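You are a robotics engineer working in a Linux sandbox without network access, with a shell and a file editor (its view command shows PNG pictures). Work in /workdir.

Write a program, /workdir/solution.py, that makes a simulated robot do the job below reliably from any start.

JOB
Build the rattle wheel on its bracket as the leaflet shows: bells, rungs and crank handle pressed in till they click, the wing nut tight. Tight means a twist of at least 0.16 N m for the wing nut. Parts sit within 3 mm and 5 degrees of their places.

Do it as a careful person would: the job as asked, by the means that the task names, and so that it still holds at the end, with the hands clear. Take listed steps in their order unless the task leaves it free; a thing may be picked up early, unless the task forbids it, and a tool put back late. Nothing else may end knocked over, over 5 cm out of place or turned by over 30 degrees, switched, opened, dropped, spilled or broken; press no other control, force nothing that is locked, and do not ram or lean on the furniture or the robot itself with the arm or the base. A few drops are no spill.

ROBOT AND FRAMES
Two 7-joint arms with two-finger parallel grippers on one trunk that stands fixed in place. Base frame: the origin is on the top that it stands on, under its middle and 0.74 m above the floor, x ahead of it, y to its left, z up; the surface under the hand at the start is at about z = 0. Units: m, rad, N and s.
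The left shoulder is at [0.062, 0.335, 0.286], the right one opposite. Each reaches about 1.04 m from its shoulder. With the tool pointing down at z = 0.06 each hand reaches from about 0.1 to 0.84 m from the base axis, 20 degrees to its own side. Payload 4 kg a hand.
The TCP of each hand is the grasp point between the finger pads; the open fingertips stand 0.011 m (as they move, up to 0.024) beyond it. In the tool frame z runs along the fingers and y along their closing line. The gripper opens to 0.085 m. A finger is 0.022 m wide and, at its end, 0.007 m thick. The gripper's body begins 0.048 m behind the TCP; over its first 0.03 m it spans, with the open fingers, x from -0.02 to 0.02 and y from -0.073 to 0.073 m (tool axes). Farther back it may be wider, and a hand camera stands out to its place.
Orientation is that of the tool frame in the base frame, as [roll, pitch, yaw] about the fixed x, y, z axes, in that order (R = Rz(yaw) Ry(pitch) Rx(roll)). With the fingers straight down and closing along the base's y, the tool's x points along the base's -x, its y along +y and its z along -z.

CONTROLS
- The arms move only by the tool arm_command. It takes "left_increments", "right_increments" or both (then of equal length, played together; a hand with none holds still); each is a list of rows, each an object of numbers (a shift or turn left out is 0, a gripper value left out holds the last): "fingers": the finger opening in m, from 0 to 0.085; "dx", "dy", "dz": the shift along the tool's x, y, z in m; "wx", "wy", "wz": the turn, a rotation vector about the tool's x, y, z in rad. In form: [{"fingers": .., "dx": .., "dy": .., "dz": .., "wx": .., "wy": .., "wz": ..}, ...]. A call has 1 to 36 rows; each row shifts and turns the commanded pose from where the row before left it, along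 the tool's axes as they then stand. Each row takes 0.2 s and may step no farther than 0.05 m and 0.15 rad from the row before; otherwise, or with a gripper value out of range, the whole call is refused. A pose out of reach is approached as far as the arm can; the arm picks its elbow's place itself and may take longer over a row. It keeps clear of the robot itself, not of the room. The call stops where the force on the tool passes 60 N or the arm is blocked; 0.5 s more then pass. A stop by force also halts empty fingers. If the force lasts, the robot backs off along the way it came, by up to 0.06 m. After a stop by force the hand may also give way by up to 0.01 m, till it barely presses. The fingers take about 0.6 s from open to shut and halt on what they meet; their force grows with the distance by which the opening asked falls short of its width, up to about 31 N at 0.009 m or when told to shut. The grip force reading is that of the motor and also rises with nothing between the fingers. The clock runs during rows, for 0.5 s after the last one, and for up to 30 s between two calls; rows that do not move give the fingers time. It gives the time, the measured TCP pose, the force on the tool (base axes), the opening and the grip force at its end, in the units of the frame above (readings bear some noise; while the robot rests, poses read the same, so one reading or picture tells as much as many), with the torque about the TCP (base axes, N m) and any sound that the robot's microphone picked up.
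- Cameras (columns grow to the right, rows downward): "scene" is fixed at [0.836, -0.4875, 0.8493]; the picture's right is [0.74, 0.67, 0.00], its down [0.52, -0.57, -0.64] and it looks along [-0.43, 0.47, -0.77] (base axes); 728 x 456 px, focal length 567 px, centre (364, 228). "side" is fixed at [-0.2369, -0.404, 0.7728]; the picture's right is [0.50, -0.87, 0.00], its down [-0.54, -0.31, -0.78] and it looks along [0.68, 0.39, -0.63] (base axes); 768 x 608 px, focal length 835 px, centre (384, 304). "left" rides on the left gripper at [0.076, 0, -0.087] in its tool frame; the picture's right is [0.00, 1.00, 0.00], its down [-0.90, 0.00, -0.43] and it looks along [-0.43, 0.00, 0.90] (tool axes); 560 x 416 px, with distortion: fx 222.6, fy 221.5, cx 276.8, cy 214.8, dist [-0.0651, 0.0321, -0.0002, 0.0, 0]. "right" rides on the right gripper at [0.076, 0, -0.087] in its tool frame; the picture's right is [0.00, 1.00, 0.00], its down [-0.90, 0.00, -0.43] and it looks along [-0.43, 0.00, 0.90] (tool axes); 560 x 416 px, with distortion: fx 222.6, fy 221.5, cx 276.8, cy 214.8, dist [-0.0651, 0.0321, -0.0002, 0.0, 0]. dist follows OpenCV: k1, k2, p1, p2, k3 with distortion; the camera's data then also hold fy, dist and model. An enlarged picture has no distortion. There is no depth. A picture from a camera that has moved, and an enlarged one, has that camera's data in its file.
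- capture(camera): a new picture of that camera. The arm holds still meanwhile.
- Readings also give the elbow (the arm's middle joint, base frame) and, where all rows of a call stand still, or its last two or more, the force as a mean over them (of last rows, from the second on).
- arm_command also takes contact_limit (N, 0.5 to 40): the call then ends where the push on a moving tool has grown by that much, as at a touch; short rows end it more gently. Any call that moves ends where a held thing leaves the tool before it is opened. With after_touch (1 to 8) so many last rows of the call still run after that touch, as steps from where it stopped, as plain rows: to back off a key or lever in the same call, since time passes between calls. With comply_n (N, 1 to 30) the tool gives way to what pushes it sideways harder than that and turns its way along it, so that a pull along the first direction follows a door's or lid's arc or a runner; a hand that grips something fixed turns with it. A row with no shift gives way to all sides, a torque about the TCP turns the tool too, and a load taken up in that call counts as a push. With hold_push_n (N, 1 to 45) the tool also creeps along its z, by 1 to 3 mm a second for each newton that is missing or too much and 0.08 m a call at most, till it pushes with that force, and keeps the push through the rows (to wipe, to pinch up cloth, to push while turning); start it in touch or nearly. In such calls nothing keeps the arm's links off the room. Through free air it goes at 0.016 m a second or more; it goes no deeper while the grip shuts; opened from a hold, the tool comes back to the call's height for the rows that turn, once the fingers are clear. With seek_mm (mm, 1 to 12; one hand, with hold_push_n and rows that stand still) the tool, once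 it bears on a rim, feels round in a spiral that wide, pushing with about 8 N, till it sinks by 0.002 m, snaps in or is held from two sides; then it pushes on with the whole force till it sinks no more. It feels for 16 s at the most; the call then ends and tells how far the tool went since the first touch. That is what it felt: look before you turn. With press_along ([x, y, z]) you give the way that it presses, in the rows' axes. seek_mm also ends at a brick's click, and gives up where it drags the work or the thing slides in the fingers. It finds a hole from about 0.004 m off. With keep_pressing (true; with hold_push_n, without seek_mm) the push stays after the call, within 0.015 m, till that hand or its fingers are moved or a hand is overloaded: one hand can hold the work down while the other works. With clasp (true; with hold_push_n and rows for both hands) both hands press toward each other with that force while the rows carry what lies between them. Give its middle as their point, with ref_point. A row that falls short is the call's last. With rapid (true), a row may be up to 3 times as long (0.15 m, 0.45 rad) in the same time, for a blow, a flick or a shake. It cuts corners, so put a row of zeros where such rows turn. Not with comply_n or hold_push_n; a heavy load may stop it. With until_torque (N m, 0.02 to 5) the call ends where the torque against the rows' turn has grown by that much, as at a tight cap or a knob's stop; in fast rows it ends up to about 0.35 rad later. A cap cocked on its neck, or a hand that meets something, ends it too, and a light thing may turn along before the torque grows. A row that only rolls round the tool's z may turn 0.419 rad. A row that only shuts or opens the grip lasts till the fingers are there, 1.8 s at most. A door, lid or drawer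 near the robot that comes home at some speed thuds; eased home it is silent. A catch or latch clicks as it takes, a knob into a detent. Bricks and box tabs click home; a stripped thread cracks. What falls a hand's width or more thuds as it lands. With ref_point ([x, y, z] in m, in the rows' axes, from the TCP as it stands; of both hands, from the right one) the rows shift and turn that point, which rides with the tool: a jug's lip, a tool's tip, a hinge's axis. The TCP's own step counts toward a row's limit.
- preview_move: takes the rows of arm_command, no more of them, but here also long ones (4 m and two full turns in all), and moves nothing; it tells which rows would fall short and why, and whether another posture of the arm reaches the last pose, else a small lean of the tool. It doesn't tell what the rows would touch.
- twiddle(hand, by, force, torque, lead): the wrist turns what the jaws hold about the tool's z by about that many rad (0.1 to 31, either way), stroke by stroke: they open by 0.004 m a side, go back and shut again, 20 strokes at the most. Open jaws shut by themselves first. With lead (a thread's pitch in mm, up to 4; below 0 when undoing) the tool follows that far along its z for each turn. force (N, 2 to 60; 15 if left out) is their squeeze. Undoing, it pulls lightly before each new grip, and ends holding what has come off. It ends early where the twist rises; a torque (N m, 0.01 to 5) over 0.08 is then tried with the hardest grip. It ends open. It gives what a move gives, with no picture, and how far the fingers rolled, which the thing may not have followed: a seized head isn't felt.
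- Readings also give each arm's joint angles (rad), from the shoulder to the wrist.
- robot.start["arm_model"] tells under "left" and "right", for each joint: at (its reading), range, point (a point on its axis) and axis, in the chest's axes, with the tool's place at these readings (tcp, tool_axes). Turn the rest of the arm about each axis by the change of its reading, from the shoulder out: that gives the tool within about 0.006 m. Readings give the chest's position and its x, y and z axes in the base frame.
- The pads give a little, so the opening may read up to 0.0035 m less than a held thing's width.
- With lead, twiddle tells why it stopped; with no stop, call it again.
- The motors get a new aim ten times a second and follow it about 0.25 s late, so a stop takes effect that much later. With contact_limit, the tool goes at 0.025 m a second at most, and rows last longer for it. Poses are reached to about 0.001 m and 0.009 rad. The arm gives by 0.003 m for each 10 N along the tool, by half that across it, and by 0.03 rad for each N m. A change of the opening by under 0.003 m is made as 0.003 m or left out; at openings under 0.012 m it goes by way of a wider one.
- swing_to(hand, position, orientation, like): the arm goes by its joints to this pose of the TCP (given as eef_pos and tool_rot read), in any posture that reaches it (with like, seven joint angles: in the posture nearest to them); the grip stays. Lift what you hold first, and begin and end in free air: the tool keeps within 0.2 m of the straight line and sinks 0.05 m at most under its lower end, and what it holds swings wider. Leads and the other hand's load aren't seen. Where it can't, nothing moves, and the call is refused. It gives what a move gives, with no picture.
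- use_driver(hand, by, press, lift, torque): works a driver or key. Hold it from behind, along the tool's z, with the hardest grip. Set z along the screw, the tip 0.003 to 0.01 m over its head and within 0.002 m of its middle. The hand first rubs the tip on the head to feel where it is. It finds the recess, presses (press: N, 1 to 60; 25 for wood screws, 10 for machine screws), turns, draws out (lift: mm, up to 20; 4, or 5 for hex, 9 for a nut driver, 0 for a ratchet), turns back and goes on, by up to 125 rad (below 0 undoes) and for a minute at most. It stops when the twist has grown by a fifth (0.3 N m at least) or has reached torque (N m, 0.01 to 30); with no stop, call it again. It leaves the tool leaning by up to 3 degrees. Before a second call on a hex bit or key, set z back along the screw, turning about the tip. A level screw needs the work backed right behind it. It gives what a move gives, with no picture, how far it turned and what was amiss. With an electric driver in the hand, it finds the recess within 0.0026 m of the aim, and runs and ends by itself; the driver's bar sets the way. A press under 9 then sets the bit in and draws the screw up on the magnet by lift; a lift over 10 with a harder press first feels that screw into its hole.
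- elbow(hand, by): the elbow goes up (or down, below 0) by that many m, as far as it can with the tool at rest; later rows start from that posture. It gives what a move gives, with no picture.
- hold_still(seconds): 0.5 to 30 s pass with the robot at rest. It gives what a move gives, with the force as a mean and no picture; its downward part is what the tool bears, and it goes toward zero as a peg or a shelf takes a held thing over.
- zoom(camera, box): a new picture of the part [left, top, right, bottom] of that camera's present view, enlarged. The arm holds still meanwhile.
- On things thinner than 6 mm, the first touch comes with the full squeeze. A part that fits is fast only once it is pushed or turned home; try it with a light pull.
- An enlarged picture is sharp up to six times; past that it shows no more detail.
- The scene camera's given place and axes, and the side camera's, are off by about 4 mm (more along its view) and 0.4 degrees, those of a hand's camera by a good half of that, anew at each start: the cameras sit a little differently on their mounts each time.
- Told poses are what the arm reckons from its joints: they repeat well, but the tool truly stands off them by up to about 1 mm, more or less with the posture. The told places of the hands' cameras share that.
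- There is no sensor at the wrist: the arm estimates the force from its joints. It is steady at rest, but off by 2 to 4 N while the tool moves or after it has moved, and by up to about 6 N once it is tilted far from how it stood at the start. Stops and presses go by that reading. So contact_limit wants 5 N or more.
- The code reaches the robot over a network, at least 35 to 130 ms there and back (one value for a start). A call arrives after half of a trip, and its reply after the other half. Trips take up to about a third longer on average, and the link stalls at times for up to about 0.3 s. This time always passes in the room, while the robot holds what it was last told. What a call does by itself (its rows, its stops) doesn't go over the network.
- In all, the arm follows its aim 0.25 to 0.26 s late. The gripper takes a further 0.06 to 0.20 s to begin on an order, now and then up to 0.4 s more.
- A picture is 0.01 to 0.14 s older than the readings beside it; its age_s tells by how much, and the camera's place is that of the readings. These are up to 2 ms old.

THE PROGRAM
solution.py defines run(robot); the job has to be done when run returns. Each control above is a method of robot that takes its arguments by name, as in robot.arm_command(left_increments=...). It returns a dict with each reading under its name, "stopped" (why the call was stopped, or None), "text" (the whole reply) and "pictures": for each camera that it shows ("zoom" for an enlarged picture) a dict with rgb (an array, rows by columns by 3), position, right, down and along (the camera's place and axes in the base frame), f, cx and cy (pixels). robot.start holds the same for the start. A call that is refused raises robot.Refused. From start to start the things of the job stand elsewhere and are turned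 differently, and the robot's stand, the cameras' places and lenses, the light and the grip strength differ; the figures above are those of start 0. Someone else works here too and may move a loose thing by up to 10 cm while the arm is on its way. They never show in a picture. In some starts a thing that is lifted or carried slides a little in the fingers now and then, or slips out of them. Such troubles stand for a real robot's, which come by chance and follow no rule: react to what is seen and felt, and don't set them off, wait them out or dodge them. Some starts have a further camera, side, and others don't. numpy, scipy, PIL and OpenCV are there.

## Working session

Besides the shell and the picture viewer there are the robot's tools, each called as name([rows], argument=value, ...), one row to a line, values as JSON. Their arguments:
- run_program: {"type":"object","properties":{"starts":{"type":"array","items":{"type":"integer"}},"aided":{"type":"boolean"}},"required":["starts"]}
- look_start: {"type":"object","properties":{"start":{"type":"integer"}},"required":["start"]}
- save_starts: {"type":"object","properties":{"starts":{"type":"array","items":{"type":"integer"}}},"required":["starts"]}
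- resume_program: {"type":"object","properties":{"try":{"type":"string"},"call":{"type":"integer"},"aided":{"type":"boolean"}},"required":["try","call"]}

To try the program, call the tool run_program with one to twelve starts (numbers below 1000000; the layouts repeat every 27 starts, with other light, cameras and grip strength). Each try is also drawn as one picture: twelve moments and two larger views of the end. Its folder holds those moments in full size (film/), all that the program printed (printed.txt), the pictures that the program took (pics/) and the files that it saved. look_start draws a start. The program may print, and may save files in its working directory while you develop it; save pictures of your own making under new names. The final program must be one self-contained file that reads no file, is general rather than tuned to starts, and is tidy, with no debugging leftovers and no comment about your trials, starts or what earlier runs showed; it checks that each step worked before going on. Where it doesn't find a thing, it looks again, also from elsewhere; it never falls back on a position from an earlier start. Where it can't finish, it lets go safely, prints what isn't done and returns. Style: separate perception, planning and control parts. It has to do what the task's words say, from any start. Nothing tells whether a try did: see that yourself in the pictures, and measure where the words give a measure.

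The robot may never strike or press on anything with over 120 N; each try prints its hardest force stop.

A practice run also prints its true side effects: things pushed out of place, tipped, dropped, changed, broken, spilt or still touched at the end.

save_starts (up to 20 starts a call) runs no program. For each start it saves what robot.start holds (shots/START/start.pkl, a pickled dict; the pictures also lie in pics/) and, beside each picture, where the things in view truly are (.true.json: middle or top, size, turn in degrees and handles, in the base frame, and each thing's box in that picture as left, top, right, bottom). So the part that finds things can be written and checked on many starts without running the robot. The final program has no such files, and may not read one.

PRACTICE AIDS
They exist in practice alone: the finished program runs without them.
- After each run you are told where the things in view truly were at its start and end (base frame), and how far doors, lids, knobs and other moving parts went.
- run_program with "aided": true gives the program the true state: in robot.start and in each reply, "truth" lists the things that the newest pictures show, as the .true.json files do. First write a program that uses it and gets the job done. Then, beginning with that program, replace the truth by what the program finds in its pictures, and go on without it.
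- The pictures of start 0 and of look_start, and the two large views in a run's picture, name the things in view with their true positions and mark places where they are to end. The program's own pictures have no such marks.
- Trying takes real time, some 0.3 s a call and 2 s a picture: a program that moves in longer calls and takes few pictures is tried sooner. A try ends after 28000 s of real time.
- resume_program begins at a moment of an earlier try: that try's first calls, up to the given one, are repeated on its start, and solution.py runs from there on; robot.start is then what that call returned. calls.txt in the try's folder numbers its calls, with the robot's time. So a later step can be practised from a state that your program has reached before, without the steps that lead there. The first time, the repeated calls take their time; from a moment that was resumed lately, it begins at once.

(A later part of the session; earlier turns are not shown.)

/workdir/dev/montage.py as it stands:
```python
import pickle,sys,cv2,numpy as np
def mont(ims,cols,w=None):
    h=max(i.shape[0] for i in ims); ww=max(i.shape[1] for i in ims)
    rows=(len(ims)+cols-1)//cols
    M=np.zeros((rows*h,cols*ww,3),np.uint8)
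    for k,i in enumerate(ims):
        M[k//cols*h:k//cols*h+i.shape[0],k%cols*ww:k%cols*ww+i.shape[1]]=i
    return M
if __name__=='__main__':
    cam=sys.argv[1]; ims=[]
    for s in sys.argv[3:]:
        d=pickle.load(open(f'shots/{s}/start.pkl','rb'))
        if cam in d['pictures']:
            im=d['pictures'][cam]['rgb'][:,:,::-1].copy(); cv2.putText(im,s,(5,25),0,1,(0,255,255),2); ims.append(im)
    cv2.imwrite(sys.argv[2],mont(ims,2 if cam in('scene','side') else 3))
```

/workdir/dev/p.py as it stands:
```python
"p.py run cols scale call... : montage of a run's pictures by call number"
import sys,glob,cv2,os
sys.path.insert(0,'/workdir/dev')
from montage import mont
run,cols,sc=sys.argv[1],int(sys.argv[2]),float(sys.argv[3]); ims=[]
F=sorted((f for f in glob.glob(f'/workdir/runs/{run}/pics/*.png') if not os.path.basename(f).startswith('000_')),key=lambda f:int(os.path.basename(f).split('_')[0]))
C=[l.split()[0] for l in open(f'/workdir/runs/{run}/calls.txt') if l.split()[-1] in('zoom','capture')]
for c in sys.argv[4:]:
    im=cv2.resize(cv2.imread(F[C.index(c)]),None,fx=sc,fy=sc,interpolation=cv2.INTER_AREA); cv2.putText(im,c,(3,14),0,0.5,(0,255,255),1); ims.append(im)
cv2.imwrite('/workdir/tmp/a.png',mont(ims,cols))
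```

run_program(starts=[100003,211111,322229,433337,544451,655561])

```text
start 100003: the program ran to its end; ended at 587 s after 409 calls; force stops 0; side effects: none; picture: runs/062_start100003/film.png
truly, at the start (base frame, m): axle spacer middle [0.516, -0.06, 0.027], turned -92.0 degrees; hub disc middle [0.28, -0.064, 0.029], turned -155.0 degrees; cover disc middle [0.316, 0.132, 0.013], turned -12.0 degrees; nylon washer middle [0.566, -0.061, 0.029], turned -92.0 degrees; spool rung middle [0.519, 0.04, 0.037], turned -92.0 degrees; spool rung middle [0.52, 0.09, 0.037], turned -92.0 degrees; spool rung middle [0.569, 0.039, 0.037], turned -92.0 degrees; spool rung middle [0.57, 0.089, 0.037], turned -92.0 degrees; spool rung middle [0.619, 0.037, 0.037], turned -92.0 degrees; spool rung middle [0.62, 0.087, 0.037], turned -92.0 degrees; brass bell middle [0.517, -0.01, 0.034], turned -92.0 degrees; brass bell middle [0.567, -0.011, 0.034], turned -92.0 degrees; crank handle middle [0.617, -0.013, 0.035], turned -92.0 degrees; wing nut middle [0.616, -0.063, 0.03], turned 78.0 degrees; rattle wheel leaflet middle [0.489, 0.328, 0.133], turned 0.0 degrees; parts holder middle [0.568, 0.014, 0.016], turned -2.0 degrees
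truly, at the end (base frame, m): axle spacer middle [0.4, 0.015, 0.023], turned -138.0 degrees; hub disc middle [0.4, 0.015, 0.059], turned -180.0 degrees; cover disc middle [0.4, 0.015, 0.101], turned 0.0 degrees; nylon washer middle [0.4, 0.015, 0.117], turned -92.0 degrees; spool rung middle [0.422, -0.023, 0.066], turned -149.0 degrees; spool rung middle [0.377, 0.053, 0.066], turned -150.0 degrees; spool rung middle [0.378, -0.023, 0.066], turned -141.0 degrees; spool rung middle [0.444, 0.015, 0.066], turned -149.0 degrees; spool rung middle [0.356, 0.015, 0.066], turned -152.0 degrees; spool rung middle [0.421, 0.053, 0.066], turned -163.0 degrees; brass bell middle [0.422, 0.028, 0.056], turned -147.0 degrees; brass bell middle [0.377, 0.002, 0.056], turned -154.0 degrees; crank handle middle [0.438, 0.036, 0.113], turned -59.0 degrees; wing nut middle [0.4, 0.015, 0.13], turned 120.0 degrees; rattle wheel leaflet middle [0.489, 0.328, 0.133], turned 0.0 degrees

start 211111: the program ran to its end; ended at 836 s after 516 calls; force stops 0; side effects: none; picture: runs/062_start211111/film.png
truly, at the start (base frame, m): axle spacer middle [0.615, 0.097, 0.027], turned 82.0 degrees; hub disc middle [0.709, 0.22, 0.029], turned 173.0 degrees; cover disc middle [0.919, -0.03, 0.013], turned 142.0 degrees; nylon washer middle [0.565, 0.104, 0.029], turned 82.0 degrees; spool rung middle [0.601, -0.002, 0.037], turned 82.0 degrees; spool rung middle [0.595, -0.052, 0.037], turned 82.0 degrees; spool rung middle [0.552, 0.004, 0.037], turned 82.0 degrees; spool rung middle [0.545, -0.045, 0.037], turned 82.0 degrees; spool rung middle [0.502, 0.011, 0.037], turned 82.0 degrees; spool rung middle [0.496, -0.038, 0.037], turned 82.0 degrees; brass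 bell middle [0.608, 0.047, 0.034], turned 82.0 degrees; brass bell middle [0.559, 0.054, 0.034], turned 82.0 degrees; crank handle middle [0.509, 0.061, 0.035], turned 82.0 degrees; wing nut middle [0.516, 0.11, 0.03], turned -108.0 degrees; checked napkin middle [0.29, 0.13, 0.001], its own corners [[0.438, 0.28, 0.002], [0.14, 0.28, 0.0], [0.14, -0.02, 0.0], [0.44, -0.02, 0.0]], 100% lying open; parts holder middle [0.555, 0.029, 0.016], turned 172.0 degrees
truly, at the end (base frame, m): axle spacer middle [0.7, 0.036, 0.023], turned 145.0 degrees; hub disc middle [0.7, 0.035, 0.059], turned 0.0 degrees; cover disc middle [0.7, 0.036, 0.101], turned -180.0 degrees; nylon washer middle [0.7, 0.036, 0.117], turned 78.0 degrees; spool rung middle [0.656, 0.035, 0.066], turned 152.0 degrees; spool rung middle [0.678, -0.003, 0.066], turned 148.0 degrees; spool rung middle [0.678, 0.074, 0.066], turned 153.0 degrees; spool rung middle [0.722, -0.003, 0.066], turned 149.0 degrees; spool rung middle [0.722, 0.074, 0.066], turned -150.0 degrees; spool rung middle [0.744, 0.035, 0.066], turned 125.0 degrees; brass bell middle [0.723, 0.048, 0.056], turned -20.0 degrees; brass bell middle [0.678, 0.022, 0.056], turned -153.0 degrees; crank handle middle [0.662, 0.013, 0.113], turned 119.0 degrees; wing nut middle [0.7, 0.035, 0.13], turned 0.0 degrees
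finding the things: the leaflet did not show clearly
spacer on the axle: the spacer slipped out of the fingers

start 322229: the program ran to its end; ended at 745 s after 467 calls; force stops 0; side effects: none; picture: runs/062_start322229/film.png
truly, at the start (base frame, m): axle spacer middle [0.518, -0.058, 0.027], turned -94.0 degrees; hub disc middle [0.206, -0.106, 0.029], turned 103.0 degrees; cover disc middle [0.158, 0.12, 0.013], turned -154.0 degrees; nylon washer middle [0.568, -0.062, 0.029], turned -94.0 degrees; spool rung middle [0.525, 0.042, 0.037], turned -94.0 degrees; spool rung middle [0.529, 0.092, 0.037], turned -94.0 degrees; spool rung middle [0.575, 0.038, 0.037], turned -94.0 degrees; spool rung middle [0.579, 0.088, 0.037], turned -94.0 degrees; spool rung middle [0.625, 0.035, 0.037], turned -94.0 degrees; spool rung middle [0.629, 0.084, 0.037], turned -94.0 degrees; brass bell middle [0.522, -0.008, 0.034], turned -94.0 degrees; brass bell middle [0.572, -0.012, 0.034], turned -94.0 degrees; crank handle middle [0.622, -0.015, 0.035], turned -94.0 degrees; wing nut middle [0.618, -0.065, 0.03], turned 76.0 degrees; rattle wheel leaflet middle [0.517, 0.289, 0.133], turned 17.0 degrees; parts holder middle [0.573, 0.013, 0.016], turned -4.0 degrees
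truly, at the end (base frame, m): axle spacer middle [0.4, 0.015, 0.023], turned -96.0 degrees; hub disc middle [0.4, 0.015, 0.059], turned 1.0 degrees; cover disc middle [0.4, 0.015, 0.101], turned 1.0 degrees; nylon washer middle [0.4, 0.015, 0.117], turned -76.0 degrees; spool rung middle [0.422, -0.023, 0.066], turned 121.0 degrees; spool rung middle [0.377, 0.053, 0.066], turned -178.0 degrees; spool rung middle [0.356, 0.014, 0.066], turned 149.0 degrees; spool rung middle [0.421, 0.053, 0.066], turned -162.0 degrees; spool rung middle [0.444, 0.016, 0.066], turned 152.0 degrees; spool rung middle [0.378, -0.023, 0.066], turned -135.0 degrees; brass bell middle [0.377, 0.002, 0.056], turned -154.0 degrees; brass bell middle [0.422, 0.028, 0.056], turned -146.0 degrees; crank handle middle [0.437, 0.037, 0.113], turned -136.0 degrees; wing nut middle [0.4, 0.015, 0.13], turned 89.0 degrees; rattle wheel leaflet middle [0.517, 0.289, 0.133], turned 17.0 degrees
wing nut tight: the wing nut slipped out of the fingers

start 433337: the program ran to its end; ended at 695 s after 465 calls; force stops 0; side effects: none; picture: runs/062_start433337/film.png
truly, at the start (base frame, m): axle spacer middle [0.577, 0.025, 0.027], turned 95.0 degrees; hub disc middle [0.84, 0.07, 0.029], turned -97.0 degrees; cover disc middle [0.932, -0.098, 0.013], turned -51.0 degrees; nylon washer middle [0.527, 0.021, 0.029], turned 95.0 degrees; spool rung middle [0.585, -0.075, 0.037], turned 95.0 degrees; spool rung middle [0.589, -0.125, 0.037], turned 95.0 degrees; spool rung middle [0.535, -0.079, 0.037], turned 95.0 degrees; spool rung middle [0.539, -0.129, 0.037], turned 95.0 degrees; spool rung middle [0.485, -0.083, 0.037], turned 95.0 degrees; spool rung middle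 [0.489, -0.133, 0.037], turned 95.0 degrees; brass bell middle [0.581, -0.025, 0.034], turned 95.0 degrees; brass bell middle [0.531, -0.029, 0.034], turned 95.0 degrees; crank handle middle [0.481, -0.033, 0.035], turned 95.0 degrees; wing nut middle [0.477, 0.017, 0.03], turned -95.0 degrees; checked napkin middle [0.29, 0.08, 0.001], its own corners [[0.439, 0.23, 0.002], [0.14, 0.23, 0.0], [0.14, -0.07, 0.0], [0.44, -0.07, 0.0]], 100% lying open; parts holder middle [0.533, -0.054, 0.016], turned -175.0 degrees
truly, at the end (base frame, m): axle spacer middle [0.7, -0.015, 0.023], turned 93.0 degrees; hub disc middle [0.7, -0.015, 0.059], turned -179.0 degrees; cover disc middle [0.7, -0.015, 0.101], turned 180.0 degrees; nylon washer middle [0.7, -0.015, 0.117], turned 90.0 degrees; spool rung middle [0.744, -0.014, 0.066], turned -86.0 degrees; spool rung middle [0.722, 0.024, 0.066], turned -91.0 degrees; spool rung middle [0.723, -0.052, 0.066], turned -100.0 degrees; spool rung middle [0.656, -0.015, 0.066], turned -134.0 degrees; spool rung middle [0.678, 0.023, 0.066], turned -90.0 degrees; spool rung middle [0.679, -0.053, 0.066], turned -103.0 degrees; brass bell middle [0.678, -0.028, 0.056], turned 26.0 degrees; brass bell middle [0.723, -0.001, 0.056], turned -150.0 degrees; crank handle middle [0.662, -0.037, 0.113], turned 40.0 degrees; wing nut middle [0.7, -0.015, 0.13], turned -119.0 degrees

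start 544451: the program ran to its end; ended at 639 s after 437 calls; force stops 0; side effects: none; picture: runs/062_start544451/film.png
truly, at the start (base frame, m): axle spacer middle [0.456, -0.098, 0.027], turned -77.0 degrees; hub disc middle [0.249, -0.126, 0.029], turned -170.0 degrees; cover disc middle [0.162, 0.028, 0.013], turned -4.0 degrees; nylon washer middle [0.505, -0.087, 0.029], turned -77.0 degrees; spool rung middle [0.434, -0.001, 0.037], turned -77.0 degrees; spool rung middle [0.423, 0.048, 0.037], turned -77.0 degrees; spool rung middle [0.483, 0.01, 0.037], turned -77.0 degrees; spool rung middle [0.472, 0.059, 0.037], turned -77.0 degrees; spool rung middle [0.532, 0.021, 0.037], turned -77.0 degrees; spool rung middle [0.52, 0.07, 0.037], turned -77.0 degrees; brass bell middle [0.445, -0.05, 0.034], turned -77.0 degrees; brass bell middle [0.494, -0.038, 0.034], turned -77.0 degrees; crank handle middle [0.543, -0.027, 0.035], turned -77.0 degrees; wing nut middle [0.554, -0.076, 0.03], turned 93.0 degrees; rattle wheel leaflet middle [0.448, 0.269, 0.133], turned 6.0 degrees; parts holder middle [0.488, -0.014, 0.016], turned 13.0 degrees
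truly, at the end (base frame, m): axle spacer middle [0.35, -0.035, 0.023], turned -85.0 degrees; hub disc middle [0.35, -0.035, 0.059], turned -179.0 degrees; cover disc middle [0.35, -0.035, 0.101], turned 0.0 degrees; nylon washer middle [0.35, -0.035, 0.117], turned -91.0 degrees; spool rung middle [0.372, -0.073, 0.066], turned -117.0 degrees; spool rung middle [0.327, 0.002, 0.066], turned -117.0 degrees; spool rung middle [0.328, -0.074, 0.066], turned -148.0 degrees; spool rung middle [0.394, -0.035, 0.066], turned -102.0 degrees; spool rung middle [0.371, 0.003, 0.066], turned -88.0 degrees; spool rung middle [0.306, -0.036, 0.066], turned -152.0 degrees; brass bell middle [0.327, -0.049, 0.056], turned -138.0 degrees; brass bell middle [0.372, -0.022, 0.056], turned -145.0 degrees; crank handle middle [0.388, -0.013, 0.113], turned -134.0 degrees; wing nut middle [0.35, -0.035, 0.13], turned 120.0 degrees; rattle wheel leaflet middle [0.448, 0.269, 0.133], turned 6.0 degrees

start 655561: the program ran to its end; ended at 623 s after 434 calls; force stops 0; side effects: none; picture: runs/062_start655561/film.png
truly, at the start (base frame, m): axle spacer middle [0.528, -0.113, 0.027], turned -85.0 degrees; hub disc middle [0.275, -0.054, 0.029], turned 89.0 degrees; cover disc middle [0.298, 0.133, 0.013], turned 84.0 degrees; nylon washer middle [0.577, -0.109, 0.029], turned -85.0 degrees; spool rung middle [0.519, -0.013, 0.037], turned -85.0 degrees; spool rung middle [0.514, 0.036, 0.037], turned -85.0 degrees; spool rung middle [0.569, -0.009, 0.037], turned -85.0 degrees; spool rung middle [0.564, 0.041, 0.037], turned -85.0 degrees; spool rung middle [0.618, -0.005, 0.037], turned -85.0 degrees; spool rung middle [0.614, 0.045, 0.037], turned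 -85.0 degrees; brass bell middle [0.523, -0.063, 0.034], turned -85.0 degrees; brass bell middle [0.573, -0.059, 0.034], turned -85.0 degrees; crank handle middle [0.623, -0.054, 0.035], turned -85.0 degrees; wing nut middle [0.627, -0.104, 0.03], turned 85.0 degrees; rattle wheel leaflet middle [0.438, 0.326, 0.133], turned -5.0 degrees; parts holder middle [0.571, -0.034, 0.016], turned 5.0 degrees
truly, at the end (base frame, m): axle spacer middle [0.4, 0.015, 0.023], turned -95.0 degrees; hub disc middle [0.4, 0.015, 0.059], turned 0.0 degrees; cover disc middle [0.4, 0.015, 0.101], turned -1.0 degrees; nylon washer middle [0.4, 0.015, 0.117], turned -75.0 degrees; spool rung middle [0.422, -0.023, 0.066], turned -161.0 degrees; spool rung middle [0.378, 0.053, 0.066], turned -150.0 degrees; spool rung middle [0.444, 0.015, 0.066], turned -150.0 degrees; spool rung middle [0.356, 0.015, 0.066], turned -133.0 degrees; spool rung middle [0.378, -0.023, 0.066], turned -137.0 degrees; spool rung middle [0.422, 0.053, 0.066], turned -137.0 degrees; brass bell middle [0.377, 0.002, 0.056], turned -137.0 degrees; brass bell middle [0.422, 0.028, 0.056], turned -147.0 degrees; crank handle middle [0.438, 0.036, 0.113], turned -77.0 degrees; wing nut middle [0.4, 0.015, 0.13], turned 105.0 degrees; rattle wheel leaflet middle [0.438, 0.326, 0.133], turned -5.0 degrees
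```

```bash
cd /workdir; python dev/p.py 061_start30001 4 0.55 307 312 314 319 321 329 330 334 336 338 346 348; md5sum solution.py versions/v61.py; for r in runs/061_* runs/062_*; do echo "$r: $(cat $r/printed.txt | tr '\n' '|')"; done
```

```text
c44356ad695062a30ee7b66657c6dcb9  solution.py
c44356ad695062a30ee7b66657c6dcb9  versions/v61.py
runs/061_start30001: cover disc on the rungs: the fingers did not close on the cover disc|
runs/061_start41237: 
runs/061_start52480: 
runs/061_start63719: 
runs/061_start74955: hub disc on the axle: the hub disc slipped out of the fingers|
runs/061_start86193: wing nut tight: the wing nut slipped out of the fingers|
runs/062_start100003: 
runs/062_start211111: finding the things: the leaflet did not show clearly|spacer on the axle: the spacer slipped out of the fingers|
runs/062_start322229: wing nut tight: the wing nut slipped out of the fingers|
runs/062_start433337: 
runs/062_start544451: 
runs/062_start655561: 
```

View /workdir/tmp/a.png

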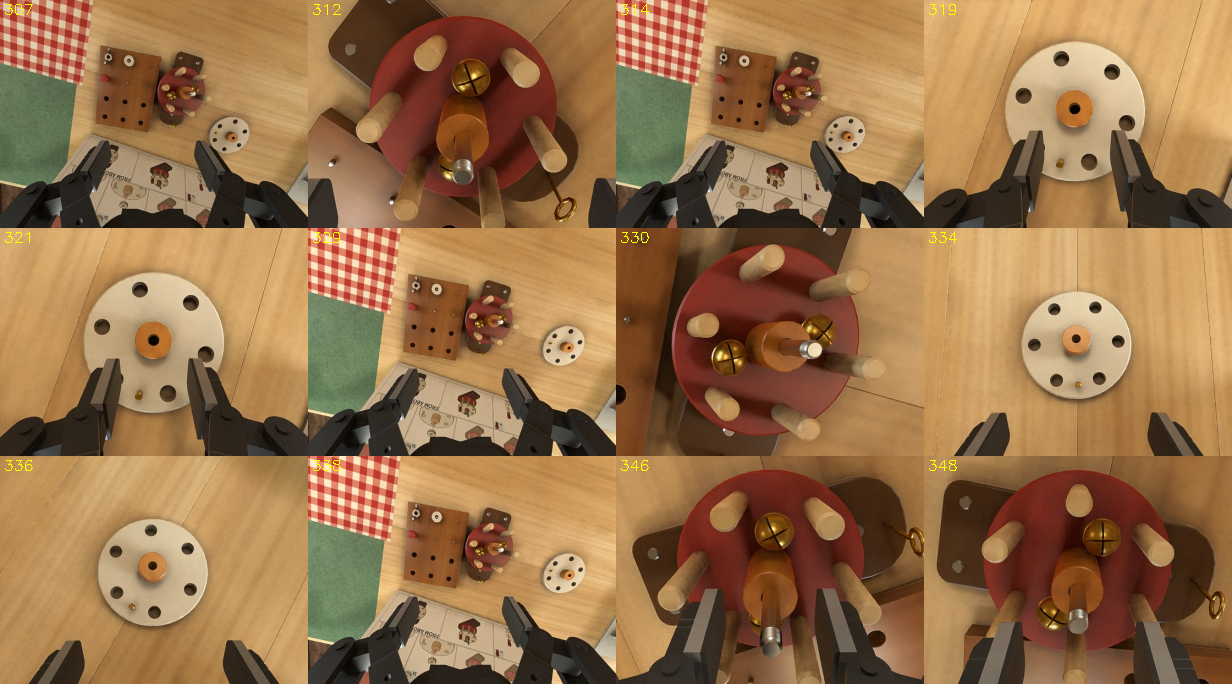

